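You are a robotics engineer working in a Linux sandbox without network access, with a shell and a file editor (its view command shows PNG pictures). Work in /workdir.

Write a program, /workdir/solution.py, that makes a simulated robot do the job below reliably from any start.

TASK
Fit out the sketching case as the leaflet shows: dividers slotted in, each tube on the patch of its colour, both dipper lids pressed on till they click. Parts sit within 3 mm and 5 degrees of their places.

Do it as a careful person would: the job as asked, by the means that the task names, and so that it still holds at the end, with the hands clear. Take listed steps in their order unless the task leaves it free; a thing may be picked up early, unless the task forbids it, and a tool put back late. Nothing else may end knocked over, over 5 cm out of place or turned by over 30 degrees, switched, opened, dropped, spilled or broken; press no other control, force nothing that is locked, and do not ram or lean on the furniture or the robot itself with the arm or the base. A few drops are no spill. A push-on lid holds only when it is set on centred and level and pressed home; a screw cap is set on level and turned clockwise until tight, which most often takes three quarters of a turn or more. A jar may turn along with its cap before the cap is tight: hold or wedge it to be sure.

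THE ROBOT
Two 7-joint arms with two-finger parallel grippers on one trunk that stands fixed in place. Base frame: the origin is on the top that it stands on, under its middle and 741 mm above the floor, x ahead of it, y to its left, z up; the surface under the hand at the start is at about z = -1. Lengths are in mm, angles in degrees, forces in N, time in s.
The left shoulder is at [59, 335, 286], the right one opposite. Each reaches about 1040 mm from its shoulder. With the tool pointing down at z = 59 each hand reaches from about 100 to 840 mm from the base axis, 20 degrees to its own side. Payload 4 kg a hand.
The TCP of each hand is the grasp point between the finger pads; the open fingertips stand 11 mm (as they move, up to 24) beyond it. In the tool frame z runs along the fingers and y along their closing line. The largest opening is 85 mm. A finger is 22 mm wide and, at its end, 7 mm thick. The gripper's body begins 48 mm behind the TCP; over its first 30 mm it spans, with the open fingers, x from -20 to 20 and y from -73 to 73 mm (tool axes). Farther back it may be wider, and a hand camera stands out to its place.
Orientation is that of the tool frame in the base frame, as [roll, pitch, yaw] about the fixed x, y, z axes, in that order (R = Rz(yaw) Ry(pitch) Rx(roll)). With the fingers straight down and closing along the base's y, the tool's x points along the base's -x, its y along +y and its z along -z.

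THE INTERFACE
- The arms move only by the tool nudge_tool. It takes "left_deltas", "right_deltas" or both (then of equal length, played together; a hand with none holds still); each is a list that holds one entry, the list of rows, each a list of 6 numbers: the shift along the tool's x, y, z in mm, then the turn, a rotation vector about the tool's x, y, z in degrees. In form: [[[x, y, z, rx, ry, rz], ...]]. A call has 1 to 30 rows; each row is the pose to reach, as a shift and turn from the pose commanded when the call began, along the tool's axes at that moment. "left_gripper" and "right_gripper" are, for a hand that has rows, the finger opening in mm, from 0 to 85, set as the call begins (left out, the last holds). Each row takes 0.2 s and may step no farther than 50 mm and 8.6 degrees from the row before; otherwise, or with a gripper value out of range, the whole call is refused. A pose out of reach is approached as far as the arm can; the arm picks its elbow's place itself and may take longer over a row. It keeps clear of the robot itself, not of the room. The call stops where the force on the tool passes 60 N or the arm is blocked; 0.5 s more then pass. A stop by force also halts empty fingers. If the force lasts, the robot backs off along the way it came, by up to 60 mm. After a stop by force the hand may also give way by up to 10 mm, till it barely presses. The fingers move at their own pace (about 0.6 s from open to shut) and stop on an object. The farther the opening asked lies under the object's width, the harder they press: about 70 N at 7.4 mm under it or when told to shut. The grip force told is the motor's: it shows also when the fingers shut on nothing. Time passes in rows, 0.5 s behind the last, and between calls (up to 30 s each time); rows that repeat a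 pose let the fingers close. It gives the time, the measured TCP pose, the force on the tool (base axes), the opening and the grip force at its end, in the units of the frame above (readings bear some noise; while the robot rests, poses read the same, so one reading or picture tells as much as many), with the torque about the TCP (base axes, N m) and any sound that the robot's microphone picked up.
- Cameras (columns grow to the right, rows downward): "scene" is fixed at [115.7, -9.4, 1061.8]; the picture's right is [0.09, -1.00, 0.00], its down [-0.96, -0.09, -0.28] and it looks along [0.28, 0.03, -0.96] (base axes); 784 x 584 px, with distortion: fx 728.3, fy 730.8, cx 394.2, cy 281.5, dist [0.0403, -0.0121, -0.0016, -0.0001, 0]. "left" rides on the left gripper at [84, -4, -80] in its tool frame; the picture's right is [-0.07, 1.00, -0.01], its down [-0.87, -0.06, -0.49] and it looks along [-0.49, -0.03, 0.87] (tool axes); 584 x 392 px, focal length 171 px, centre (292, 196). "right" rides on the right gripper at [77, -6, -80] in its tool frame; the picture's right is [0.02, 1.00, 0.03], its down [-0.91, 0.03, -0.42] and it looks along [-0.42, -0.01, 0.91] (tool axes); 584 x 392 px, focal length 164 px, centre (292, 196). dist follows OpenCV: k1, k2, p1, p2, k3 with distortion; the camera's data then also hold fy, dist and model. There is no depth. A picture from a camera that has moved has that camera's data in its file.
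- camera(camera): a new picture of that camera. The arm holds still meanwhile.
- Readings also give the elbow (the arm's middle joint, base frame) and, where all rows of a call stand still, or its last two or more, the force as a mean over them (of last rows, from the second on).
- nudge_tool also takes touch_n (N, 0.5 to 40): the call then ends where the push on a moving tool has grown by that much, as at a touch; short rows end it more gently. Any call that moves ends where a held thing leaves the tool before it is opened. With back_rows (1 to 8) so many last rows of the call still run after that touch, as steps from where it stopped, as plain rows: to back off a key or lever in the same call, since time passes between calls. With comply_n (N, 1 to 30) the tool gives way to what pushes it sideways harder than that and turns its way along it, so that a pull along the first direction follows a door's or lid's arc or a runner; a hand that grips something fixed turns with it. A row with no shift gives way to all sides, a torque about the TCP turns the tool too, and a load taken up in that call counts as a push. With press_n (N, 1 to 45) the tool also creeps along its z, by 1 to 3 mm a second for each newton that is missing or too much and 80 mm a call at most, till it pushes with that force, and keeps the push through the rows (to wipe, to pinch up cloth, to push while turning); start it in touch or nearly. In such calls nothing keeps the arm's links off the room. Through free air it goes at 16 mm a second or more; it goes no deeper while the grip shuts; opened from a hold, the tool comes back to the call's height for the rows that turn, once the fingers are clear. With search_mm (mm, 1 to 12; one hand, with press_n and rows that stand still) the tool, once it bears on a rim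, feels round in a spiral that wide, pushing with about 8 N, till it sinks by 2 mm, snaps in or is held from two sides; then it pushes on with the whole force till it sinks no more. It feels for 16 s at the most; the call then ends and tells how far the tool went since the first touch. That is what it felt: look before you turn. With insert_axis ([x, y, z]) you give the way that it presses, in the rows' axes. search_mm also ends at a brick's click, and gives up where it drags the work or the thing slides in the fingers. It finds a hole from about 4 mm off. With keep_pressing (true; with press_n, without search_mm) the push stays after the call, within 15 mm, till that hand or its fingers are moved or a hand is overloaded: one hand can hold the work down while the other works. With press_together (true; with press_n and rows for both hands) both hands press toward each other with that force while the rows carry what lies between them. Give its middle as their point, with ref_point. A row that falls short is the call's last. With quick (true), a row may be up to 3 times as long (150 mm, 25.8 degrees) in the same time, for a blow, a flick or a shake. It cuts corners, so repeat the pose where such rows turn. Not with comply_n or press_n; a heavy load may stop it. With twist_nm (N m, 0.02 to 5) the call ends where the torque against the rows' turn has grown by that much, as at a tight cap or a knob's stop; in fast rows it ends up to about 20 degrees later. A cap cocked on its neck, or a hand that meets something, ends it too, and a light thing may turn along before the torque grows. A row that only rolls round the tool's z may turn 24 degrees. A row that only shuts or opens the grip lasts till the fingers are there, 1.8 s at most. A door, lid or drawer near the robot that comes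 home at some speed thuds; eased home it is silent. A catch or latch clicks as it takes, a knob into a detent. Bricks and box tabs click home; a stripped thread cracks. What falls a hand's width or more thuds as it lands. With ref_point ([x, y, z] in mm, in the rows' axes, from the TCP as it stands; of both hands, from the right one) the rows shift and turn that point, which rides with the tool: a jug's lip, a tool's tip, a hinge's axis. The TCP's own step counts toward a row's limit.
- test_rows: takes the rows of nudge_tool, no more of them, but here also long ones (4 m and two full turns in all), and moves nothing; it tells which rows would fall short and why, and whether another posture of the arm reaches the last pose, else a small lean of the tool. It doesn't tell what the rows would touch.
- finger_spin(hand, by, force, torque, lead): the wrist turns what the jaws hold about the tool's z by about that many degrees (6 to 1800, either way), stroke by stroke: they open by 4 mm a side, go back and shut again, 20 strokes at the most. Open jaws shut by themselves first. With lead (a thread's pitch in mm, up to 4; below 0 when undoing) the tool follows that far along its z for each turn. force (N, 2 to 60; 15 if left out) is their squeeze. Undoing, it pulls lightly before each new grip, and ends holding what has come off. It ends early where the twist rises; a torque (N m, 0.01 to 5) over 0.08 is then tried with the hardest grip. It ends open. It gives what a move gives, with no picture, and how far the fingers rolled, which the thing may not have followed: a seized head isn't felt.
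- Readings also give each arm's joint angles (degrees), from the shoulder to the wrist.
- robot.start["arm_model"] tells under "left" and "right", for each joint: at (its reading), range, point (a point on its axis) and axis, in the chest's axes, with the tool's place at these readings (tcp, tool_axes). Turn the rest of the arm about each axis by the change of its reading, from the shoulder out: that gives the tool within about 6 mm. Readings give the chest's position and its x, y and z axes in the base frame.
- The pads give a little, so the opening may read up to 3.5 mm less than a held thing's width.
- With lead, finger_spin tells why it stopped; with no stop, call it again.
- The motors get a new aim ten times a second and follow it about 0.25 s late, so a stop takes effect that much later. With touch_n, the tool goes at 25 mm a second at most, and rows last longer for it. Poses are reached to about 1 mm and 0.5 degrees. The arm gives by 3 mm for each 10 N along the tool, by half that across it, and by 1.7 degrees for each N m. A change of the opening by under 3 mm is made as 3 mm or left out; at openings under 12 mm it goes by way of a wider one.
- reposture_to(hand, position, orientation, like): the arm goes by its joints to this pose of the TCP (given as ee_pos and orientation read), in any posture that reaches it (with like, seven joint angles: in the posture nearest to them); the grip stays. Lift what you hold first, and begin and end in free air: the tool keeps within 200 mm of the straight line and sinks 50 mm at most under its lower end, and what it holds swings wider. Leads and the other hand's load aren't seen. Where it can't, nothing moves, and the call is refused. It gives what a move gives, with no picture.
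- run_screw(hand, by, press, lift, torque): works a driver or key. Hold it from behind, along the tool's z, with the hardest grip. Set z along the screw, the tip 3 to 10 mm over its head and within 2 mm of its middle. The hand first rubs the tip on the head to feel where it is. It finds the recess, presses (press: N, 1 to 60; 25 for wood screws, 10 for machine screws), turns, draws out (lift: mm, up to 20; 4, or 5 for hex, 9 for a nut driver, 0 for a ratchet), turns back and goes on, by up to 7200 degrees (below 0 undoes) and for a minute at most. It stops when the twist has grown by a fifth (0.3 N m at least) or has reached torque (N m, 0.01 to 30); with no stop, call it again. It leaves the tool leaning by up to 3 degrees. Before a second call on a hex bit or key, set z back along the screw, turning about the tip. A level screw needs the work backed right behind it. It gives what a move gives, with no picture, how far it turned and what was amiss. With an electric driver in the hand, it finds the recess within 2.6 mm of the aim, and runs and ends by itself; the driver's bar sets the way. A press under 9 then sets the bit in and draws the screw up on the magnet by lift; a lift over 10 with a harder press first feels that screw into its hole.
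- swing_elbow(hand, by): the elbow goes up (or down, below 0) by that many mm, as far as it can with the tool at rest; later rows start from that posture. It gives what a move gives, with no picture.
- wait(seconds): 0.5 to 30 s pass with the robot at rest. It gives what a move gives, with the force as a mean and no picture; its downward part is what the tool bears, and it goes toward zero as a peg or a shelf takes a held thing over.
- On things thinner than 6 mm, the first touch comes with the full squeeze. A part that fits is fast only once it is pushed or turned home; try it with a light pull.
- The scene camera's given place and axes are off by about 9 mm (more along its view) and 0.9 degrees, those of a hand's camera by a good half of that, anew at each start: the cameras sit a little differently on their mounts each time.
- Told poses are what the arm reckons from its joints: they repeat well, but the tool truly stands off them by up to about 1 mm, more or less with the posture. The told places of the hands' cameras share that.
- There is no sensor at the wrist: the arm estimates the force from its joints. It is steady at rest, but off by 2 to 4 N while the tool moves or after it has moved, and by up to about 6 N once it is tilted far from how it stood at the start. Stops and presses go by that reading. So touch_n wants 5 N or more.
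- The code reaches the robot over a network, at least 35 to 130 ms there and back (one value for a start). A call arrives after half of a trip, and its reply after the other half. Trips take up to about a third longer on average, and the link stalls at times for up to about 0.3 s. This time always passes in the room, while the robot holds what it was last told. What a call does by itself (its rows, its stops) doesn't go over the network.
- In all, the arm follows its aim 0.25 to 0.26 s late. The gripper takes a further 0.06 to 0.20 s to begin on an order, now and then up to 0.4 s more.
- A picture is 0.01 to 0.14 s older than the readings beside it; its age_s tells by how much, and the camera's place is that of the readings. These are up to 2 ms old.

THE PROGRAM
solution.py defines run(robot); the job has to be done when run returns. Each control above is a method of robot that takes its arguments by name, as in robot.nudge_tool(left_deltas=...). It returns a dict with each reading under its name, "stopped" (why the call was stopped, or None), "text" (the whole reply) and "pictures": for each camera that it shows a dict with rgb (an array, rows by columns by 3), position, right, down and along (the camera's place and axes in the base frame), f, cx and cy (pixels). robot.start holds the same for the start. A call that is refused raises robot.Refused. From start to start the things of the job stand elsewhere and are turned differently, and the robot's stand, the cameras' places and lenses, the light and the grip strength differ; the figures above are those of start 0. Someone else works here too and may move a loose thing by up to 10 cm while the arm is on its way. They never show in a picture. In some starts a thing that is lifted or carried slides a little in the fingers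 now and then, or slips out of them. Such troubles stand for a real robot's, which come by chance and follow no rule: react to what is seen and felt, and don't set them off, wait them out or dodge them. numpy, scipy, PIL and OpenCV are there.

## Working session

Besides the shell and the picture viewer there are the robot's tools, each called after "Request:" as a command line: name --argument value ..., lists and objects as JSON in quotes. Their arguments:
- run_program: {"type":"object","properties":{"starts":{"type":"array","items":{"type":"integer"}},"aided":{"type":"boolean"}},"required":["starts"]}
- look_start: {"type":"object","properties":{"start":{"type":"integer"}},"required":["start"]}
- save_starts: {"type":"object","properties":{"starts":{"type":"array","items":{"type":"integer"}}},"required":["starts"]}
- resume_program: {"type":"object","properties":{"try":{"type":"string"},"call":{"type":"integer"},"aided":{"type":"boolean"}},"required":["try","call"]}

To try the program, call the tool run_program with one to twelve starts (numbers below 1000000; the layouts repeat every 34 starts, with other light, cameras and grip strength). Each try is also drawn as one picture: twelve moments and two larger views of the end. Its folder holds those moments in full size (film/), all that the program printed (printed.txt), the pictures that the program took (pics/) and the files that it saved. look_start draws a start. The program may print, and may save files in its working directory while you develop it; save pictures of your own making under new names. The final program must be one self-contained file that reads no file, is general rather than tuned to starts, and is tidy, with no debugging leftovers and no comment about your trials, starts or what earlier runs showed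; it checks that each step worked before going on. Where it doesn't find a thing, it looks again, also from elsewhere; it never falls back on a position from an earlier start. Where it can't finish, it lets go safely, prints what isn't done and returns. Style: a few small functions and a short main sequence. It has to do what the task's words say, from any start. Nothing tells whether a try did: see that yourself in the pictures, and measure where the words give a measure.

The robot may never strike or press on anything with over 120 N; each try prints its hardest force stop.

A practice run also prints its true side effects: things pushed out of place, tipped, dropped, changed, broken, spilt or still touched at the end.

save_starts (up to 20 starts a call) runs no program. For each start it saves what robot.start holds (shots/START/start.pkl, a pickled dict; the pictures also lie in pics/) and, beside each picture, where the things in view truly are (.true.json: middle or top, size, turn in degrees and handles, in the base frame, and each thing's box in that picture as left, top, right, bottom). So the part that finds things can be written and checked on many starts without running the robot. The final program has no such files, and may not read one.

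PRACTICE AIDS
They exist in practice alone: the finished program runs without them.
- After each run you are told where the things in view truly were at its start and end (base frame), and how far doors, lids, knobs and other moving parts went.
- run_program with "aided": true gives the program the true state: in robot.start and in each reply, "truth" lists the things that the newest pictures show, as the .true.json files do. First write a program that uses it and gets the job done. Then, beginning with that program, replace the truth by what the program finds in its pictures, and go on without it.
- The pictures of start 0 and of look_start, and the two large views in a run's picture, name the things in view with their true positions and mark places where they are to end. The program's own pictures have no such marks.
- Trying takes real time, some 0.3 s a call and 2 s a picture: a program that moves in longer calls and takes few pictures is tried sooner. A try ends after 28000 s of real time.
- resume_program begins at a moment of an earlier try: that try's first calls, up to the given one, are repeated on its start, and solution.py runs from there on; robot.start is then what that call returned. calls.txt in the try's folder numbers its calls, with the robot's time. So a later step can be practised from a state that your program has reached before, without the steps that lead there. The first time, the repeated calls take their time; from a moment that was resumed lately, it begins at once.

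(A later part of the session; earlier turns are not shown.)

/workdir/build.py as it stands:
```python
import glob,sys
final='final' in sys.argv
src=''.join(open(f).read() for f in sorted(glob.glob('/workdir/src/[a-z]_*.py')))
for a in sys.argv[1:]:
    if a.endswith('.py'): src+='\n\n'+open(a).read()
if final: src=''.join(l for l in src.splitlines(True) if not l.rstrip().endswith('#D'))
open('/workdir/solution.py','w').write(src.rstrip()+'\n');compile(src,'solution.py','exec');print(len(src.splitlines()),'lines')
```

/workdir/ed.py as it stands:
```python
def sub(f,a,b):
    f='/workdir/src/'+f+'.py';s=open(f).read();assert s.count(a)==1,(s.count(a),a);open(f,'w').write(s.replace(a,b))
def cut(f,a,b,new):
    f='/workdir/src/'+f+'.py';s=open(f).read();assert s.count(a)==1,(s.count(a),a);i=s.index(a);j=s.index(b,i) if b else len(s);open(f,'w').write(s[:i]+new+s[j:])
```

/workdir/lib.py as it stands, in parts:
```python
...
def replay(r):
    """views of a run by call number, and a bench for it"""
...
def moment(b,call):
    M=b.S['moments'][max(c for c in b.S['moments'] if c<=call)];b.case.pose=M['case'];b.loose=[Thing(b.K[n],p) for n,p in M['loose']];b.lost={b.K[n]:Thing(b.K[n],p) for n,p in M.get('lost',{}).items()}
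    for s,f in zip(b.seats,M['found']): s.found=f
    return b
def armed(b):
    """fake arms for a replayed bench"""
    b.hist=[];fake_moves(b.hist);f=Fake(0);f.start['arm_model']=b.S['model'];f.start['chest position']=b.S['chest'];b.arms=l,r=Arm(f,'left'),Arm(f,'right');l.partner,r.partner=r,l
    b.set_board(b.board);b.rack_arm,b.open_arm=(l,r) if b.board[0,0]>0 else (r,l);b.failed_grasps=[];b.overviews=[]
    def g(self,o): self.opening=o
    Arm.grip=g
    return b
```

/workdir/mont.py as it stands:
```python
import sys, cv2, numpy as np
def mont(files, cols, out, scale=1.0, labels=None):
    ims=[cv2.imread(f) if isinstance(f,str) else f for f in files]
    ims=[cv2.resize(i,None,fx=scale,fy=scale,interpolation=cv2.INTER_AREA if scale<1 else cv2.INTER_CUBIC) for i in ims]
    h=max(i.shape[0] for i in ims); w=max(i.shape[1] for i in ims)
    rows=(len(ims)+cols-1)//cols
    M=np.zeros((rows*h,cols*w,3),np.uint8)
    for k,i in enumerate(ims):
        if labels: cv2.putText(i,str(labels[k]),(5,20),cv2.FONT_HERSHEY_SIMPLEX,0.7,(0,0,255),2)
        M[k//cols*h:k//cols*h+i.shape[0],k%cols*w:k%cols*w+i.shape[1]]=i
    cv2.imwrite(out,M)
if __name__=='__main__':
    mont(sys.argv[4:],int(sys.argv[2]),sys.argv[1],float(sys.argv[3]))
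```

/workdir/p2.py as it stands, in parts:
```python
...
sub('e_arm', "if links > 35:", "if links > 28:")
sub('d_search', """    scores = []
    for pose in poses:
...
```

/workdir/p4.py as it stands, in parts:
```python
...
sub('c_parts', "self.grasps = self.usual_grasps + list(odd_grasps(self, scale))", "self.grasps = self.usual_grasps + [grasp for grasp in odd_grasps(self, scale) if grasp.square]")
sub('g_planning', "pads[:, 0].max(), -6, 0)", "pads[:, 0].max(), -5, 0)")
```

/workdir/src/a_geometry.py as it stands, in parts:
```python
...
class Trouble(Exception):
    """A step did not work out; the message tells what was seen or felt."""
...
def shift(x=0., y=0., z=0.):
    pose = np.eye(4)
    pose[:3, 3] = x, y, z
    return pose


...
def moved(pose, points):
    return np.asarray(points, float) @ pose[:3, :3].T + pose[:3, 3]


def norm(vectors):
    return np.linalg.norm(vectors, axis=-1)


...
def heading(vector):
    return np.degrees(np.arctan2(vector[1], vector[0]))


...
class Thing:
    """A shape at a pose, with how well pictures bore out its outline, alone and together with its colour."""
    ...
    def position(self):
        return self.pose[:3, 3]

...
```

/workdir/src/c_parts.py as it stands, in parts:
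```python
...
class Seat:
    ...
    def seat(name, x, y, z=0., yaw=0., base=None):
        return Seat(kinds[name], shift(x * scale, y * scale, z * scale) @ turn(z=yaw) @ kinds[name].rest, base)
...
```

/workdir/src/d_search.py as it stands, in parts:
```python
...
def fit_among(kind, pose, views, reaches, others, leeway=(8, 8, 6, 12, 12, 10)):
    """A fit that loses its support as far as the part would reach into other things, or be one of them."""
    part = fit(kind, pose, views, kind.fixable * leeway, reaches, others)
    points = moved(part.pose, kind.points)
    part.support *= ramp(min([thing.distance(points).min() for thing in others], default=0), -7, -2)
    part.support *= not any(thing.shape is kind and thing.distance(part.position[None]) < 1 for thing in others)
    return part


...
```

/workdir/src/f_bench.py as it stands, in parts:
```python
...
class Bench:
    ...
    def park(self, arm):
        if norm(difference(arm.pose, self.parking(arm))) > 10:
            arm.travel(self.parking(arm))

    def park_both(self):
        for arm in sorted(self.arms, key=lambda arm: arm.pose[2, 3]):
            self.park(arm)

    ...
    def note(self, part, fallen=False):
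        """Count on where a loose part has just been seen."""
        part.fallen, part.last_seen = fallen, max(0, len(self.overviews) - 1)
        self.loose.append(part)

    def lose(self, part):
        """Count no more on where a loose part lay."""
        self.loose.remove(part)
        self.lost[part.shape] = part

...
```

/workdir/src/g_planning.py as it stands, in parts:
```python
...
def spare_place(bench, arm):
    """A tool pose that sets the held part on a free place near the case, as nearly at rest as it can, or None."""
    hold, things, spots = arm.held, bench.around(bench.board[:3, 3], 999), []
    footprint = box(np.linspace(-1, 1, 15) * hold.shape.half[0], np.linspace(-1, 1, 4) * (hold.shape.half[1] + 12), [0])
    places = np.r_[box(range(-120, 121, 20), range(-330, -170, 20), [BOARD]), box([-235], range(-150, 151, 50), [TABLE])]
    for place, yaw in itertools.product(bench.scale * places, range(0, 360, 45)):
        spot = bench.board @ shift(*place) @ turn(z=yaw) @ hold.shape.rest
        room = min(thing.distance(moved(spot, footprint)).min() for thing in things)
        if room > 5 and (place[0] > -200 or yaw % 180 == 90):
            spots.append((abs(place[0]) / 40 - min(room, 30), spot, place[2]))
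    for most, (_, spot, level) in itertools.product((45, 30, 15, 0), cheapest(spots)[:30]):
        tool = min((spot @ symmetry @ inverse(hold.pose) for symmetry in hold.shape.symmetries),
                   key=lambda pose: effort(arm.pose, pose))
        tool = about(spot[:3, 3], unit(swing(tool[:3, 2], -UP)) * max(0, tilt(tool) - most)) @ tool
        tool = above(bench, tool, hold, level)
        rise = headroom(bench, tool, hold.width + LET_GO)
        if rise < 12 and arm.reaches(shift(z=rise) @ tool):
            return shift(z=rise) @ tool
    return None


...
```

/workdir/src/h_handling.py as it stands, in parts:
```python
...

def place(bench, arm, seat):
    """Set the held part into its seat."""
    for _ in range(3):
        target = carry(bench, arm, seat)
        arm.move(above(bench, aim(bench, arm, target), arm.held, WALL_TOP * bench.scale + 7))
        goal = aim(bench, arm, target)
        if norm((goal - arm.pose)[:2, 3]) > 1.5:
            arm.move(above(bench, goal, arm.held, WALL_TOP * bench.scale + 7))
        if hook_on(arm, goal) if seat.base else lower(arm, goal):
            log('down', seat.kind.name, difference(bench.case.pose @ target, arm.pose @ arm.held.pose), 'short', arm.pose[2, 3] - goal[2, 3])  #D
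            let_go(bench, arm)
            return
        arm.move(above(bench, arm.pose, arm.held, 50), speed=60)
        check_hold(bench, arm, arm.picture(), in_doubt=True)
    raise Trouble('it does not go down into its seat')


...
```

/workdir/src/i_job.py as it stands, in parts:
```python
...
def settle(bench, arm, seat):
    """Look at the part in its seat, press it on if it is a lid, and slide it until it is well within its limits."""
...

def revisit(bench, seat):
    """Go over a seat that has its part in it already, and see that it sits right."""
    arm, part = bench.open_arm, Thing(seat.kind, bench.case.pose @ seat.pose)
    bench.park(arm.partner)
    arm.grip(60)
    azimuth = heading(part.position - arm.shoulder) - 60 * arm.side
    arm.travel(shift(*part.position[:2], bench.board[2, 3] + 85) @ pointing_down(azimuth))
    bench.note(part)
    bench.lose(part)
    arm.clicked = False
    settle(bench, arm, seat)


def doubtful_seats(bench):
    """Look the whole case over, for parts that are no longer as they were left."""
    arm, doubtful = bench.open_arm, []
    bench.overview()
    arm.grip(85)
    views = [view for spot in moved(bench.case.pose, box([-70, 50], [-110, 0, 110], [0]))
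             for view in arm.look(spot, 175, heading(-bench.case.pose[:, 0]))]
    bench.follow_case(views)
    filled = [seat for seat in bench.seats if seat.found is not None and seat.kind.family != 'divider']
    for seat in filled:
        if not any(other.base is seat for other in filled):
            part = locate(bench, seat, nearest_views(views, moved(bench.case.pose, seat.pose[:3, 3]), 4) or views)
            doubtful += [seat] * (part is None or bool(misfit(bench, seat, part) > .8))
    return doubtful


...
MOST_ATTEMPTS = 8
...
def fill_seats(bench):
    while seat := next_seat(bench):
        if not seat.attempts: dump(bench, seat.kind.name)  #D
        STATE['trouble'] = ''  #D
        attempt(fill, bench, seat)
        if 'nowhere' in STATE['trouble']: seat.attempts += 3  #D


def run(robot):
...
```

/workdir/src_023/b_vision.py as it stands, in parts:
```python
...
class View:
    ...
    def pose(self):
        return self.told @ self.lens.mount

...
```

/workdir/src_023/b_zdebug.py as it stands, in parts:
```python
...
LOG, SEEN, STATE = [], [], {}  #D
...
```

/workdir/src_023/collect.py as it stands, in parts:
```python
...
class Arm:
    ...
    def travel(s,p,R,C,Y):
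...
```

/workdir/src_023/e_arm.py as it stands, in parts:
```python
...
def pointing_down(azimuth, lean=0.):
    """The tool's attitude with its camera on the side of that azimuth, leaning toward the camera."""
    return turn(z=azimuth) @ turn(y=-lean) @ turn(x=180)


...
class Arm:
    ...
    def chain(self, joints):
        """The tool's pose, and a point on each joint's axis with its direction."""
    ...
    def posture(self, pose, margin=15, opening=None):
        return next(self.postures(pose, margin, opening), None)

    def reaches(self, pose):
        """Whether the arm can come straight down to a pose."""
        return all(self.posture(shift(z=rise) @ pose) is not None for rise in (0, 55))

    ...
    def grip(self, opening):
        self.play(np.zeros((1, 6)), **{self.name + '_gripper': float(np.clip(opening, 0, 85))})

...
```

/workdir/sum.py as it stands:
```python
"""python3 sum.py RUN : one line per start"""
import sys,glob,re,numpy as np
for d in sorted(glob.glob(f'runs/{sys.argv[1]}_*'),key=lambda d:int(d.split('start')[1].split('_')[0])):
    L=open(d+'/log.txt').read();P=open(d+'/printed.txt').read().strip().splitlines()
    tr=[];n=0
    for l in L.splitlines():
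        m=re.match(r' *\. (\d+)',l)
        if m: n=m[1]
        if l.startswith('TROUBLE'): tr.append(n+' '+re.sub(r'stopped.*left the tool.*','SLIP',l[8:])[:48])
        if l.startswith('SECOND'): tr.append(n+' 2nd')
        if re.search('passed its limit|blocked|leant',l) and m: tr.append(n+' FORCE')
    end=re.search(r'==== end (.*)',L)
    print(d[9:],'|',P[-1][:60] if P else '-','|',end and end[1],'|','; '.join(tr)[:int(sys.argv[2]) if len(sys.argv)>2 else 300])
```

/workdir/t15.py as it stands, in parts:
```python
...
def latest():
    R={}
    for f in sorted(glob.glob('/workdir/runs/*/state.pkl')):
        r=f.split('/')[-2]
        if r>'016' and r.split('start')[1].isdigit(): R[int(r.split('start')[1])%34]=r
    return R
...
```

```bash
cd /workdir && cat > t47.py <<'E'
from lib import *
from t15 import latest
R=latest()
for s in map(int,sys.argv[1:] or sorted(R)):
    b=replay(R[s]);armed(moment(b,min(b.S['moments'])));b.park_both();out=[]
    for a,ys in ((b.open_arm,105),(b.rack_arm,-105)):
      for x in (-26,90):
        p=moved(b.board,[x,ys,50]);n=0;best=[]
        for az in range(0,360,30):
            T=shift(*p)@pointing_down(az);a.opening=45;n+=a.reaches(T)
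        out.append(n)
    if min(out)<8 or len(sys.argv)>1: print(s,out,b.board[:2,3].round(),b.rack_arm.joints.round(),b.rack_arm.chain(b.rack_arm.joints)[1][3].round())
E
python3 t47.py
```

```text
4 [12, 0, 12, 12] [519.  54.] [ 5. 17. 14. 78. -4. 85.  5.] [185. 325. 688.]
19 [0, 12, 12, 12] [529. -52.] [-5. 22.  0. 70. -0. 88.  5.] [ 217. -348.  676.]
26 [12, 0, 12, 12] [516.  36.] [ 7. 18. 14. 77. -4. 86.  4.] [190. 320. 686.]
```

```bash
cd /workdir && cat > /tmp/e.py <<'E'
import sys;sys.path.insert(0,'/workdir')
from ed import *
cut('i_job','def revisit(bench, seat):','def doubtful_seats(','''def revisit(bench, seat):
    """Go over a seat that has its part in it already, and see that it sits right."""
    part = Thing(seat.kind, bench.case.pose @ seat.pose)
    arm = bench.open_arm if bench.open_arm.is_near(part.position) else bench.rack_arm
    bench.note(part)
    bench.lose(part)
    bench.park(arm.partner)
    arm.grip(60)
    azimuth = heading(part.position - arm.shoulder) - 60 * arm.side
    arm.travel(shift(*part.position[:2], bench.board[2, 3] + 85) @ pointing_down(azimuth))
    arm.clicked = False
    settle(bench, arm, seat)


''')
sub('i_job',"""    place(bench, arm, seat)
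    settle(bench, arm, seat)
""","""    place(bench, arm, seat)
    seat.needs_click &= not arm.clicked
    if arm.is_near(moved(bench.case.pose, seat.pose[:3, 3])):
        settle(bench, arm, seat)
    else:
        revisit(bench, seat)
""")
sub('e_arm','''    def reaches(self, pose):''','''    def is_near(self, point):
        """Whether the arm has reach to spare for working straight down on a point."""
        return norm((point - self.shoulder)[:2]) < 665

    def reaches(self, pose):''')
sub('g_planning',"spots.append((abs(place[0]) / 40 - min(room, 30), spot, place[2]))","""shared = all(each.is_near(spot[:3, 3]) for each in bench.arms)
            spots.append((abs(place[0]) / 40 - min(room, 30) - 12 * shared, spot, place[2]))""")
sub('d_search',"    points = moved(part.pose, kind.points)\n","    points = np.r_[moved(part.pose, kind.points), [part.position]]\n")
E
python3 /tmp/e.py && cat > t48.py <<'E'
from lib import *
b=replay('025_start19');armed(moment(b,100));b.park_both();a=b.open_arm
for z in (50,85,110,150):
    print(z,max(r for r in range(600,760,5) if a.posture(shift(*(a.shoulder*[1,1,0]+[r*.7,-r*.714,z+12]))@pointing_down(-90)) is not None))
E
python3 t48.py; grep -n "def test\|test_rows" src/*.py | head -2; python3 - <<'E'
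from ed import *
sub('i_job',"        if 'nowhere' in STATE['trouble']: seat.attempts += 3  #D\n","""        if 'nowhere' in STATE['trouble']: seat.attempts += 3  #D
        if seat.found is None and seat.attempts >= MOST_ATTEMPTS: raise Trouble('given up')  #D
""")
E
python3 build.py
```

```text
50 660
85 670
110 675
150 680
1919 lines
```

```bash
cd /workdir && sed -i 's/\[:2\]) < 665/[:2]) < 640/' src/e_arm.py && python3 build.py
```

```text
1919 lines
```

Request:
run_program --starts '[0,9,19,24,13,28]' --aided true

```text
start 0: the program ran to its end; ended at 2347 s after 1305 calls; force stops 0; side effects: none; picture: runs/027_start0/film.png
truly, at the start (base frame, mm): long divider middle [443.0, 167.0, 27.0], turned 171.0 degrees; long divider middle [451.0, 210.0, 30.0], turned 174.0 degrees; short divider middle [440.0, 247.0, 30.0], turned 168.0 degrees; short divider middle [458.0, 289.0, 30.0], turned -6.0 degrees; short divider middle [462.0, 328.0, 30.0], turned 174.0 degrees; short divider middle [466.0, 367.0, 30.0], turned 174.0 degrees; yellow gouache tube middle [287.0, -294.0, 23.0], turned 1.0 degrees; red gouache tube middle [422.0, -315.0, 23.0], turned 171.0 degrees; blue gouache tube middle [341.0, -329.0, 23.0], turned -169.0 degrees; green gouache tube middle [513.0, -319.0, 23.0], turned -27.0 degrees; white gouache tube middle [177.0, -333.0, 23.0], turned -176.0 degrees; water dipper middle [254.0, -205.0, 27.0], turned -156.0 degrees; travel brush middle [309.0, 310.0, 25.0], turned 84.0 degrees; water dipper middle [561.0, -317.0, 15.0], turned -170.0 degrees; travel brush middle [260.0, 315.0, 25.0], turned 84.0 degrees; round sponge middle [478.0, -249.0, 24.0]
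truly, at the end (base frame, mm): long divider middle [399.0, 6.0, 28.0], turned 85.0 degrees; long divider middle [346.0, 11.0, 28.0], turned -95.0 degrees; short divider middle [417.0, -75.0, 28.0], turned -5.0 degrees; short divider middle [421.0, -23.0, 28.0], turned -5.0 degrees; short divider middle [426.0, 29.0, 28.0], turned -5.0 degrees; short divider middle [431.0, 82.0, 28.0], turned -5.0 degrees; yellow gouache tube middle [463.0, 106.0, 29.0], turned -95.0 degrees; red gouache tube middle [458.0, 53.0, 29.0], turned -93.0 degrees; blue gouache tube middle [454.0, 2.0, 29.0], turned -96.0 degrees; green gouache tube middle [449.0, -53.0, 29.0], turned -96.0 degrees; white gouache tube middle [445.0, -104.0, 29.0], turned -95.0 degrees; water dipper middle [383.0, 113.0, 32.0], turned -155.0 degrees; travel brush middle [327.0, 13.0, 36.0], turned -95.0 degrees; water dipper middle [379.0, 59.0, 32.0], turned -169.0 degrees; travel brush middle [306.0, 17.0, 36.0], turned -95.0 degrees; round sponge middle [373.0, 8.0, 30.0]
short divider: it is stuck
short divider: it is no longer there
short divider: it is stuck
short divider: it is no longer there
short divider: it is no longer there
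short divider: it is no longer there
white tube: it does not sit as it should
lid: it is no longer there
The case is fitted out.

start 9: the program ran to its end; ended at 1438 s after 887 calls; force stops 0; side effects: none; picture: runs/027_start9/film.png
truly, at the start (base frame, mm): long divider middle [496.0, 198.0, 25.0], turned 2.0 degrees; long divider middle [495.0, 234.0, 25.0], turned -178.0 degrees; short divider middle [493.0, 274.0, 25.0], turned -178.0 degrees; short divider middle [484.0, 305.0, 25.0], turned -172.0 degrees; short divider middle [491.0, 351.0, 25.0], turned 2.0 degrees; short divider middle [489.0, 390.0, 25.0], turned 2.0 degrees; yellow gouache tube middle [467.0, -321.0, 18.0], turned 157.0 degrees; red gouache tube middle [536.0, -293.0, 18.0], turned -5.0 degrees; blue gouache tube middle [277.0, -335.0, 8.0], turned 8.0 degrees; green gouache tube middle [629.0, -299.0, 18.0], turned -15.0 degrees; white gouache tube middle [409.0, -294.0, 18.0], turned 156.0 degrees; water dipper middle [642.0, -193.0, 21.0], turned -70.0 degrees; travel brush middle [343.0, 314.0, 19.0], turned 92.0 degrees; water dipper middle [541.0, -196.0, 21.0], turned 59.0 degrees; travel brush middle [294.0, 312.0, 19.0], turned 92.0 degrees; round sponge middle [485.0, -209.0, 19.0]
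truly, at the end (base frame, mm): long divider middle [475.0, 26.0, 23.0], turned -88.0 degrees; long divider middle [422.0, 25.0, 23.0], turned -88.0 degrees; short divider middle [501.0, -51.0, 23.0], turned 2.0 degrees; short divider middle [499.0, 2.0, 23.0], turned 2.0 degrees; short divider middle [497.0, 53.0, 23.0], turned 2.0 degrees; short divider middle [496.0, 105.0, 23.0], turned 2.0 degrees; yellow gouache tube middle [525.0, 131.0, 24.0], turned -87.0 degrees; red gouache tube middle [526.0, 81.0, 24.0], turned -89.0 degrees; blue gouache tube middle [528.0, 29.0, 24.0], turned -90.0 degrees; green gouache tube middle [530.0, -22.0, 24.0], turned -89.0 degrees; white gouache tube middle [530.0, -76.0, 24.0], turned -84.0 degrees; water dipper middle [446.0, 78.0, 27.0], turned -41.0 degrees; travel brush middle [402.0, 24.0, 31.0], turned -88.0 degrees; water dipper middle [444.0, 129.0, 27.0], turned 85.0 degrees; travel brush middle [381.0, 23.0, 31.0], turned -88.0 degrees; round sponge middle [448.0, 25.0, 25.0]
dipper: stopped in row 4 (right hand): the held thing left
soap: stopped in row 4 (right hand): the held thing left
The case is fitted out.

start 19: the program ran to its end; ended at 695 s after 317 calls; force stops 0; side effects: none; picture: runs/027_start19/film.png
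truly, at the start (base frame, mm): long divider middle [501.0, -230.0, 28.0], turned 1.0 degrees; long divider middle [501.0, -268.0, 28.0], turned 1.0 degrees; short divider middle [502.0, -309.0, 28.0], turned 1.0 degrees; short divider middle [502.0, -350.0, 28.0], turned 1.0 degrees; short divider middle [503.0, -390.0, 28.0], turned 1.0 degrees; short divider middle [503.0, -431.0, 28.0], turned 1.0 degrees; yellow gouache tube middle [586.0, 278.0, 21.0], turned 169.0 degrees; red gouache tube middle [325.0, 287.0, 9.0], turned 176.0 degrees; blue gouache tube middle [683.0, 274.0, 21.0], turned -94.0 degrees; green gouache tube middle [414.0, 164.0, 21.0], turned 98.0 degrees; white gouache tube middle [517.0, 272.0, 21.0], turned -50.0 degrees; water dipper middle [437.0, 235.0, 25.0], turned 114.0 degrees; travel brush middle [657.0, -355.0, 23.0], turned -89.0 degrees; water dipper middle [687.0, 339.0, 25.0], turned -161.0 degrees; travel brush middle [709.0, -354.0, 23.0], turned -89.0 degrees; round sponge middle [371.0, 68.0, 22.0]
truly, at the end (base frame, mm): long divider middle [528.0, -52.0, 26.0], turned -89.0 degrees; long divider middle [583.0, -52.0, 26.0], turned -89.0 degrees; short divider middle [502.0, 28.0, 26.0], turned -179.0 degrees; short divider middle [502.0, -26.0, 26.0], turned -179.0 degrees; short divider middle [503.0, -80.0, 26.0], turned -179.0 degrees; short divider middle [504.0, -431.0, 28.0], turned 1.0 degrees; yellow gouache tube middle [586.0, 278.0, 21.0], turned 169.0 degrees; red gouache tube middle [325.0, 287.0, 9.0], turned 176.0 degrees; blue gouache tube middle [683.0, 274.0, 21.0], turned -94.0 degrees; green gouache tube middle [414.0, 165.0, 21.0], turned 97.0 degrees; white gouache tube middle [517.0, 272.0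, 21.0], turned -50.0 degrees; water dipper middle [437.0, 235.0, 25.0], turned 114.0 degrees; travel brush middle [657.0, -355.0, 23.0], turned -89.0 degrees; water dipper middle [687.0, 339.0, 25.0], turned -161.0 degrees; travel brush middle [708.0, -354.0, 23.0], turned -89.0 degrees; round sponge middle [370.0, 68.0, 22.0]
short divider: it is stuck
short divider: it is no longer there
short divider: it lies otherwise than it did
short divider: neither hand can take it
short divider: neither hand can take it
short divider: neither hand can take it
short divider: neither hand can take it
short divider: neither hand can take it
Cannot go on: given up
Not done: short divider, white tube, green tube, blue tube, red tube, yellow tube, dipper, dipper, lid, lid, soap, tape, sponge, brush, brush

start 24: the program ran to its end; ended at 1341 s after 804 calls; force stops 0; side effects: none; picture: runs/027_start24/film.png
truly, at the start (base frame, mm): long divider middle [475.0, 181.0, 26.0], turned 179.0 degrees; long divider middle [475.0, 219.0, 26.0], turned 179.0 degrees; short divider middle [476.0, 261.0, 26.0], turned 179.0 degrees; short divider middle [474.0, 308.0, 26.0], turned 5.0 degrees; short divider middle [477.0, 342.0, 26.0], turned 179.0 degrees; short divider middle [478.0, 383.0, 26.0], turned -1.0 degrees; yellow gouache tube middle [243.0, -361.0, 19.0], turned 173.0 degrees; red gouache tube middle [406.0, -327.0, 19.0], turned -166.0 degrees; blue gouache tube middle [346.0, -341.0, 19.0], turned -175.0 degrees; green gouache tube middle [497.0, -343.0, 19.0], turned -1.0 degrees; white gouache tube middle [570.0, -344.0, 19.0], turned 148.0 degrees; water dipper middle [220.0, -248.0, 18.0], turned -158.0 degrees; travel brush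 middle [320.0, 311.0, 21.0], turned -91.0 degrees; water dipper middle [596.0, -117.0, 23.0], turned 69.0 degrees; travel brush middle [268.0, 312.0, 21.0], turned -91.0 degrees; round sponge middle [221.0, 23.0, 15.0]
truly, at the end (base frame, mm): long divider middle [443.0, 2.0, 24.0], turned -91.0 degrees; long divider middle [386.0, 3.0, 24.0], turned 89.0 degrees; short divider middle [466.0, -81.0, 24.0], turned -1.0 degrees; short divider middle [467.0, -26.0, 24.0], turned -1.0 degrees; short divider middle [468.0, 28.0, 24.0], turned -1.0 degrees; short divider middle [469.0, 83.0, 24.0], turned -1.0 degrees; yellow gouache tube middle [500.0, 109.0, 25.0], turned -90.0 degrees; red gouache tube middle [501.0, 55.0, 25.0], turned -89.0 degrees; blue gouache tube middle [501.0, 2.0, 25.0], turned -91.0 degrees; green gouache tube middle [498.0, -54.0, 25.0], turned -90.0 degrees; white gouache tube middle [497.0, -108.0, 25.0], turned -91.0 degrees; water dipper middle [415.0, 58.0, 29.0], turned -116.0 degrees; travel brush middle [367.0, 4.0, 32.0], turned -91.0 degrees; water dipper middle [416.0, 112.0, 29.0], turned 40.0 degrees; travel brush middle [345.0, 5.0, 32.0], turned -91.0 degrees; round sponge middle [413.0, 2.0, 26.0]
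The case is fitted out.

start 13: the program ran to its end; ended at 1188 s after 804 calls; force stops 0; side effects: none; picture: runs/027_start13/film.png
truly, at the start (base frame, mm): long divider middle [464.0, 208.0, 30.0], turned -177.0 degrees; long divider middle [462.0, 244.0, 30.0], turned -177.0 degrees; short divider middle [460.0, 285.0, 30.0], turned 3.0 degrees; short divider middle [458.0, 325.0, 30.0], turned 3.0 degrees; short divider middle [456.0, 364.0, 30.0], turned -177.0 degrees; short divider middle [454.0, 404.0, 30.0], turned 3.0 degrees; yellow gouache tube middle [382.0, -301.0, 23.0], turned 7.0 degrees; red gouache tube middle [645.0, -247.0, 18.0], turned 142.0 degrees; blue gouache tube middle [277.0, -300.0, 23.0], turned 145.0 degrees; green gouache tube middle [529.0, -284.0, 23.0], turned -26.0 degrees; white gouache tube middle [449.0, -297.0, 23.0], turned 157.0 degrees; water dipper middle [519.0, -216.0, 26.0], turned -18.0 degrees; travel brush middle [306.0, 324.0, 24.0], turned 93.0 degrees; water dipper middle [609.0, -73.0, 26.0], turned -114.0 degrees; travel brush middle [256.0, 315.0, 24.0], turned 93.0 degrees; round sponge middle [270.0, -213.0, 24.0]
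truly, at the end (base frame, mm): long divider middle [443.0, 32.0, 28.0], turned -87.0 degrees; long divider middle [388.0, 30.0, 28.0], turned 93.0 degrees; short divider middle [471.0, -46.0, 28.0], turned 3.0 degrees; short divider middle [468.0, 7.0, 28.0], turned 3.0 degrees; short divider middle [466.0, 60.0, 28.0], turned 3.0 degrees; short divider middle [463.0, 113.0, 28.0], turned 3.0 degrees; yellow gouache tube middle [493.0, 142.0, 29.0], turned -89.0 degrees; red gouache tube middle [494.0, 87.0, 29.0], turned -85.0 degrees; blue gouache tube middle [496.0, 36.0, 29.0], turned -89.0 degrees; green gouache tube middle [500.0, -18.0, 29.0], turned -87.0 degrees; white gouache tube middle [503.0, -70.0, 29.0], turned -88.0 degrees; water dipper middle [413.0, 84.0, 32.0], turned -2.0 degrees; travel brush middle [369.0, 31.0, 36.0], turned -87.0 degrees; water dipper middle [411.0, 138.0, 32.0], turned -83.0 degrees; travel brush middle [348.0, 28.0, 36.0], turned -87.0 degrees; round sponge middle [415.0, 32.0, 30.0]
The case is fitted out.

start 28: the program ran to its end; ended at 1202 s after 787 calls; force stops 0; side effects: none; picture: runs/027_start28/film.png
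truly, at the start (base frame, mm): long divider middle [537.0, 175.0, 25.0], turned 175.0 degrees; long divider middle [540.0, 210.0, 25.0], turned 175.0 degrees; short divider middle [544.0, 250.0, 25.0], turned -5.0 degrees; short divider middle [547.0, 288.0, 25.0], turned 175.0 degrees; short divider middle [550.0, 326.0, 25.0], turned 175.0 degrees; short divider middle [553.0, 365.0, 25.0], turned -5.0 degrees; yellow gouache tube middle [385.0, -290.0, 18.0], turned 22.0 degrees; red gouache tube middle [662.0, -304.0, 9.0], turned 37.0 degrees; blue gouache tube middle [263.0, -241.0, 13.0], turned 124.0 degrees; green gouache tube middle [458.0, -328.0, 18.0], turned -161.0 degrees; white gouache tube middle [552.0, -307.0, 18.0], turned -13.0 degrees; water dipper middle [485.0, -178.0, 22.0], turned 140.0 degrees; travel brush middle [401.0, 307.0, 20.0], turned 85.0 degrees; water dipper middle [563.0, -226.0, 22.0], turned -95.0 degrees; travel brush middle [352.0, 311.0, 20.0], turned -95.0 degrees; round sponge middle [592.0, -397.0, 13.0]
truly, at the end (base frame, mm): long divider middle [496.0, 8.0, 23.0], turned -95.0 degrees; long divider middle [444.0, 13.0, 23.0], turned 85.0 degrees; short divider middle [513.0, -70.0, 23.0], turned -5.0 degrees; short divider middle [518.0, -19.0, 23.0], turned -5.0 degrees; short divider middle [522.0, 32.0, 23.0], turned -5.0 degrees; short divider middle [526.0, 83.0, 23.0], turned -5.0 degrees; yellow gouache tube middle [559.0, 107.0, 24.0], turned -96.0 degrees; red gouache tube middle [554.0, 54.0, 24.0], turned -96.0 degrees; blue gouache tube middle [549.0, 5.0, 24.0], turned -97.0 degrees; green gouache tube middle [545.0, -46.0, 24.0], turned -96.0 degrees; white gouache tube middle [540.0, -100.0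, 24.0], turned -94.0 degrees; water dipper middle [479.0, 114.0, 27.0], turned 168.0 degrees; travel brush middle [425.0, 16.0, 31.0], turned -95.0 degrees; water dipper middle [475.0, 63.0, 27.0], turned -97.0 degrees; travel brush middle [404.0, 18.0, 31.0], turned -95.0 degrees; round sponge middle [471.0, 11.0, 25.0]
The case is fitted out.
```

```bash
cd /workdir && ls && wc -l src/*.py && python3 sum.py 027 260
```

```text
boards.pkl
build.py
cal0.pkl
cal1.pkl
cal2.pkl
coarse.pkl
ed.py
exp
found.pkl
found2.pkl
geo.py
lg.sh
lib.py
mkdrops.py
mkresume.py
mont.py
p1.py
p2.py
p3.py
p4.py
p5.py
pics
runs
seatdata.py
shots
show.py
sight.pkl
solution.py
src
src_014
src_018
src_022
src_023
start0
sum.py
t1.py
t10.py
t11.py
t12.py
t13.py
t14.py
t15.py
t16.py
t17.py
t18.py
t19.py
t2.py
t20.py
t21.py
t22.py
t23.py
t24.py
t25.py
t26.py
t27.py
t28.py
t29.py
t3.py
t30.py
t31.py
t32.py
t33.py
t34.py
t35.py
t36.py
t37.py
t38.py
t39.py
t4.py
t40.py
t41.py
t42.py
t43.py
t44.py
t45.py
t46.py
t47.py
t48.py
t5.py
t6.py
t7.py
t8.py
t9.py
t_cal.py
t_coarse.py
t_ortho.py
t_show.py
tab.py
v
   155 src/a_geometry.py
   190 src/b_vision.py
    46 src/b_zdebug.py
   190 src/c_parts.py
   120 src/collect.py
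   198 src/d_search.py
   232 src/e_arm.py
    68 src/explib.py
   214 src/f_bench.py
   194 src/g_planning.py
   284 src/h_handling.py
   209 src/i_job.py
     7 src/z_debug.py
  2107 total
start0 | The case is fitted out. | call 1305 cpu 461.17 MB 450 | 146 2nd; 226 short divider it is stuck; 264 short divider it is no longer there; 352 short divider it is stuck; 399 short divider it is no longer there; 447 short divider it is no longer there; 495 short divider it is no longer there; 703 white tube it does no
start9 | The case is fitted out. | call 887 cpu 211.45 MB 320 | 92 2nd; 252 2nd; 282 2nd; 503 dipper SLIP; 715 soap SLIP
start13 | The case is fitted out. | call 804 cpu 182.0 MB 316 | 
start19 | Not done: short divider, white tube, green tube, blue tube,  | None | 168 2nd; 222 short divider it is stuck; 269 short divider it is no longer there; 306 short divider it lies otherwise than it did; 309 short divider neither hand can take it; 311 short divider neither hand can take it; 313 short divider neither hand can take it
start24 | The case is fitted out. | call 803 cpu 202.63 MB 316 | 592 2nd
start28 | The case is fitted out. | call 787 cpu 198.37 MB 324 | 119 2nd
```

```bash
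cd /workdir && cat src/h_handling.py
```

```text
# ---------------------------------------------------------------- taking a part and setting it down

def side_views(arm, point, hover):
    """Pictures of a point from both sides of a hovering pose."""
    views, upright = [], shift(*point[:2], hover[2, 3] + 10) @ pointing_down(heading(hover[:, 0]))
    for side in sorted((-65, 65), key=lambda y: norm(moved(hover, [0, y, 0]) - arm.pose[:3, 3])):
        steps = [shift(*upright[:3, :3] @ [-back, side, 0]) for back in (40, 0, -50)]
        if any(arm.visit(step @ pose) for pose in (upright, shift(z=25) @ hover, shift(z=70) @ hover) for step in steps):
            views.append(arm.picture())
    return views or arm.look(point, 200, heading(hover[:, 0]) + 90, -30)


def choose(bench, seat):
    """A loose part for the seat, the arm that takes it best, and how; one that may lie on others comes first."""
    def rank(part):
        return not part.fallen, norm(part.position - bench.case.position) - 20 * part.position[2] * seat.kind.round
    parts = [part for part in bench.loose if part.shape is seat.kind]
    for part in sorted(parts, key=rank):
        best, bound = None, 150
        for arm in bench.arms_for(part.position):
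            bench.park(arm.partner)
            plan = plan_grasp(bench, arm, part, seat, bound)
            if plan:
                log('plan', arm.name, plan.cost, plan.opening, 'tilt', tilt(plan.tool))  #D
                best, bound = (part, arm, plan), plan.cost - 12
        if best:
            return best
    raise Trouble('neither hand can take it' if parts else 'it is nowhere to be seen')


def look_closely(bench, arm, part, hover):
    """Hover over a loose part and see how it lies."""
    views = side_views(arm, part.position, hover)
    arm.travel(hover, 2)
    views.append(arm.picture())
    bench.lose(part)
    others = bench.around(part.position)
    seen = identify(part.shape, part.pose, views, others, bench.ground_under(part.position))
    last = fit(part.shape, seen.pose, views[-1:], [.5] * 6, (1.5,), others)
    log('seen', told(seen, bench.board), 'moved', difference(part.pose, seen.pose), STATE['both'], 'last', last.outlined, len(views))  #D
    if seen.support < SEEN_WELL or last.outlined < .5 * seen.outlined:
        raise Trouble('it is no longer there')
    bench.note(seen, part.fallen)
    return seen


def feel_which_way_up(bench, arm, part):
    """Tell the hollow side of a lid or a dipper from its closed one by touch."""
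    upright = part.pose @ turn(x=180 * (part.pose[2, 2] < 0))
    tool = min((upright @ spin @ part.shape.pressing for spin in part.shape.symmetries), key=lambda pose: effort(arm.pose, pose))
    arm.grip(0)
    if arm.visit(shift(z=50) @ tool):
        arm.feel(tool @ shift(z=7), touch_n=5)
        hollow = difference(tool, arm.pose)[2] > 4
        part.pose = upright @ turn(x=180 * (hollow == (part.shape.name == 'lid')))
        log('felt', part.shape.name, difference(tool, arm.pose)[2])  #D
        arm.move(shift(z=50) @ tool, speed=100)


def close_on(arm, tool, grasp):
    """Go in from the hovering pose and shut the fingers on a part; for a shallow grip, feel for what it lies on."""
    hold, kind, further = grasp.hold, grasp.hold.shape, 3 * grasp.shallow
    arm.move(tool @ shift(z=-35))
    arm.feel(tool @ shift(z=further), touch_n=7)
    if norm(arm.pose[:3, 3] - tool[:3, 3]) > 3 + further / 2:
        raise Trouble('the fingers met something')
    arm.grip(hold.width - kind.squeeze)
    if arm.squeeze < 10 and kind.name != 'sponge' and not arm.stopped:
        arm.grip(hold.width - 8)
    log('gripped', hold.shape.name, arm.opening - hold.width, arm.squeeze)  #D
    if arm.stopped or arm.opening > hold.width + 4:
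        arm.grip(max(arm.opening, hold.width) + LET_GO)
        raise Trouble('the fingers shut on something else')
    off_aim = nudged(np.eye(4), difference(tool, arm.pose) * [1, 0, 1, 0, 1, 0])
    arm.held = Hold(kind, inverse(off_aim) @ hold.pose, hold.width)


def work_free(bench, arm):
    """If the gripped part is wedged askew in a stand, tip up its other end and turn it straight."""
    part, slots = Thing(arm.held.shape, arm.pose @ arm.held.pose), moved(bench.board, bench.scale * STAND_SLOTS)
    slot, skew = slots[part.distance(slots).argmin()], wrap(2 * (heading(part.pose[:, 0]) - heading(bench.board[:, 0]))) / 2
    if part.distance(slot[None]) < 6 and 4.5 < abs(skew) < 12:
        tipped = shift(z=2.5) @ about(slot, 9 * unit(np.cross(part.position - slot, UP))) @ arm.pose
        arm.feel(tipped, speed=5)
        arm.feel(about(slot, -skew * UP) @ tipped, speed=5)


def lift_off(bench, arm):
    """Lift the gripped part clear, unless it sticks to something."""
    start, load = arm.pose, arm.force[2]
    top = max(above(bench, start, arm.held, carrying_height(arm.held)), start, key=lambda pose: pose[2, 3])
    for pose, speed in ((shift(z=15) @ start, 30), (top, 100)):
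        arm.move(pose, speed=speed)
        if arm.force[2] < load - 10:
            arm.feel(start, speed=30)
            let_go(bench, arm)
            raise Trouble('it is stuck')


def pick(bench, seat):
    """Take up a part for the seat; gives the arm that holds it."""
    known, arm, plan = choose(bench, seat)
    arm.grip(plan.opening)
    part = look_closely(bench, arm, known, hover_pose(bench, plan.tool))
    if part.fallen and seat.kind.name in ('lid', 'dipper') and abs(part.pose[2, 2]) > .97:
        feel_which_way_up(bench, arm, part)
    plan = plan_grasp(bench, arm, part, seat)
    if not plan:
        raise Trouble('it lies otherwise than it did')
    if abs(plan.opening - arm.opening) > 2:
        arm.grip(plan.opening)
    if norm(difference(arm.pose, hover_pose(bench, plan.tool))) > 8:
        arm.travel(hover_pose(bench, plan.tool), 2)
    bench.lose(part)
    bench.failed_grasps.append(plan.tool)
    close_on(arm, plan.tool, plan.grasp)
    work_free(bench, arm)
    lift_off(bench, arm)
    check_hold(bench, arm, arm.picture())
    bench.failed_grasps.clear()
    return arm


def refit_held(arm, views, others=(), sideways=.5):
    """The held part as it shows in the views, should it have slid between the pads."""
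    kind, closing = arm.held.shape, abs(arm.held.pose[1, :3])
    leeway = kind.fixable * np.maximum(sideways, np.r_[6 * (1 - closing ** 2), 10 * closing])
    slides = box([-6, 0, 6], [0, 5], np.array([-400, 0, 400]) / kind.half[0])
    starts = [arm.pose @ shift(x, 0, z) @ about(15 * UP, [0, pitch, 0]) @ arm.held.pose for x, z, pitch in slides]
    return best_of(fit(kind, start, views, leeway, (6, 4, 3, 2, 1.5), others) for start in starts)


def second_opinion(bench, arm, own_view):
    """Let the other hand's camera see from the side how the held part sits."""
    other, point = arm.partner, moved(arm.pose, arm.held.position)
    closing = arm.pose[:3, 1] * np.sign(arm.pose[1, 1] * arm.side)
    views = [view for azimuth in heading(closing) + np.array([-30, 30])
             for view in other.look(point, 250, azimuth, -55) or other.look(point, 330, azimuth, -45)]
    offset = np.eye(4)  # between the two arms' reckonings
    if views and bench.over_case(point):
        case = fit(bench.case.shape, bench.case.pose, views, [1, 1, .7, .05, .05, .2], (2, 1.5), [arm.hand(), *bench.placed()])
        offset = bench.case.pose @ inverse(case.pose)
    for view in views:
        view.told, view.blockers = offset @ view.told, (*view.blockers, arm.hand())
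    bench.park(other)
    seen = refit_held(arm, [own_view, *views])
    log('SECOND', [v.number for v in views], difference(arm.pose @ arm.held.pose, seen.pose), seen.outlined)  #D
    true_hold(arm, seen.pose)  #D
    return seen


def as_gripped(arm, view):
    """The held part as it shows near its known pose, or None if it seems to have slid."""
    kind, pose = arm.held.shape, arm.pose @ arm.held.pose
    seen, slid = fit(kind, pose, [view], kind.fixable * [1, .5, .7, .5, 1, .5], (3, 2, 1.5)), refit_held(arm, [view])
    log('hold', difference(pose, seen.pose), seen.outlined, 'slid', difference(pose, slid.pose), slid.outlined, 'w', arm.opening - arm.held.width, arm.squeeze)  #D
    true_hold(arm, pose)  #D
    if not (slid.support > .6 * SEEN_WELL if kind.name == 'sponge' else arm.squeeze > 1.5 and arm.opening > 2):
        arm.held = None
        raise Trouble('it is not in the fingers')
    return seen if seen.outlined > (.87 if kind.family == 'divider' else .7) * slid.outlined else None


def check_hold(bench, arm, view, in_doubt=False):
    """See that the part is still in the fingers and how it sits there; if in doubt, against another background."""
    seen = as_gripped(arm, view)
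    if seen is None and arm.visit(shift(z=60) @ arm.pose):
        view = arm.picture()
        seen = as_gripped(arm, view)
    if seen is None or in_doubt:
        seen = second_opinion(bench, arm, view)
    arm.held.pose = inverse(arm.pose) @ seen.pose


def hand_over(bench, giver, seat):
    """Pass the held part to the other hand, which takes it the right way up."""
    taker, (grasp, relative, pose) = giver.partner, plan_hand_over(bench, giver, seat)
    giver.travel(pose)
    taker.grip(grasp.hold.width + 16)
    hover = giver.pose @ relative @ shift(z=-HOVER)
    views = [taker.picture() for side in (-50, 50) if taker.visit(hover @ shift(-20, side, -30), 2)]
    taker.travel(hover, 2)
    part = refit_held(giver, [*views, taker.picture()], [giver.hand()], sideways=3)
    log('HANDOVER', len(views), difference(giver.pose @ giver.held.pose, part.pose), part.support)  #D
    giving = part.pose @ inverse(giver.held.pose) if part.support > SEEN_WELL else giver.pose
    close_on(taker, giving @ relative, grasp)
    giver.held = None
    giver.grip(giver.opening + 16)
    giver.move(giver.pose @ shift(z=-70), speed=60)
    bench.park(giver)
    check_hold(bench, taker, taker.picture())
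    return taker


def aim(bench, arm, target):
    """The tool pose from which to let the part go, from one picture of both the part and the case."""
    view = arm.picture()
    bench.follow_case([view], [Thing(arm.held.shape, arm.pose @ arm.held.pose)])
    check_hold(bench, arm, view)
    tool = release_pose(bench, target, arm.held)
    if drop(bench, target, tool, arm.held) > REGRASP:
        raise Trouble('it needs a better grip')
    return tool


def lower(arm, goal):
    """Lower the part; where it lands on an edge, sway it under a light push. Tells whether it went down."""
    arm.feel(goal, touch_n=6)
    for sway in (0, 1, 2):
        if arm.pose[2, 3] < goal[2, 3] + 2.5:
            break
        log('sway', sway, difference(goal, arm.pose))  #D
        arm.bear(8)
        steps = sway * np.array([[0, 1], [0, -1], [1, 0], [-1, 0], [0, 0]])
        arm.feel(*(arm.pose @ shift(*step) for step in steps), speed=6)
        arm.bear(-8)
        arm.feel(shift(z=goal[2, 3] - arm.pose[2, 3]) @ arm.pose, speed=10, touch_n=6)
    return arm.pose[2, 3] < goal[2, 3] + 3.5


def hook_on(arm, goal):
    """Bring a lid in tilted, so that its low edge catches the neck and centres it. Tells whether it went down."""
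    rim, axis = moved(goal @ arm.held.pose, -arm.held.shape.half * UP), goal[:3, 1]
    first, *rest = (shift(*(aside * np.cross(axis, UP) + height * UP)) @ about(rim, lean * axis) @ goal
                    for aside, height, lean in ((2, 11.5, 10), (2, 7.5, 10), (-2, 5.6, 10), (-2, 3.8, 0), (0, 3.4, 0)))
    arm.move(first)
    arm.feel(*rest, speed=6)
    arm.feel(goal, speed=10, touch_n=6)
    log('sway', 9, difference(goal, arm.pose))  #D
    return arm.pose[2, 3] < goal[2, 3] + 3.8


def let_go(bench, arm):
    """Open the fingers as wide as there is room, and lift the hand clear. Gives the part as it was left."""
    part, width = Thing(arm.held.shape, arm.pose @ arm.held.pose), max(arm.held.width, arm.opening)
    things, arm.held = [bench.ground, *bench.around(arm.pose[:3, 3])], None
    arm.grip(width + next((extra for extra in (16, 12, 8, 5, 4) if finger_room(things, arm.pose, width + extra) > .5), LET_GO))
    bench.rise(arm)
    return part


def carry(bench, arm, seat):
    """Bring the held part over its seat; gives the pose in the case that it is to have."""
    target = way_in(bench, arm, seat.on_base(), arm.held, arm.pose)[1]
    if target is None:
        raise Trouble('it needs a better grip')
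    goal = above(bench, release_pose(bench, target, arm.held), arm.held, carrying_height(arm.held))
    stops = [shift(*(place - goal[:3, 3])[:2]) @ goal for place in waypoints(bench, arm, seat)]
    sabotage(bench, arm, [*stops, goal])  #D
    for stop in stops:
        arm.visit(stop)
    arm.travel(goal)
    return target


def place(bench, arm, seat):
    """Set the held part into its seat."""
    for _ in range(3):
        target = carry(bench, arm, seat)
        arm.move(above(bench, aim(bench, arm, target), arm.held, WALL_TOP * bench.scale + 7))
        goal = aim(bench, arm, target)
        if norm((goal - arm.pose)[:2, 3]) > 1.5:
            arm.move(above(bench, goal, arm.held, WALL_TOP * bench.scale + 7))
        if hook_on(arm, goal) if seat.base else lower(arm, goal):
            log('down', seat.kind.name, difference(bench.case.pose @ target, arm.pose @ arm.held.pose), 'short', arm.pose[2, 3] - goal[2, 3])  #D
            let_go(bench, arm)
            return
        arm.move(above(bench, arm.pose, arm.held, 50), speed=60)
        check_hold(bench, arm, arm.picture(), in_doubt=True)
    raise Trouble('it does not go down into its seat')


def put_aside(bench, arm):
    """Set the held part down on a free place, or else straight below."""
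    tool = spare_place(bench, arm)
    if tool is None or not arm.visit(above(bench, tool, arm.held, carrying_height(arm.held))):
        tool = above(bench, arm.pose, arm.held, TABLE)
    arm.feel(tool, touch_n=6)
    part = let_go(bench, arm)
    part.set_aside = True
    bench.note(part)
    bench.lose(part)
```

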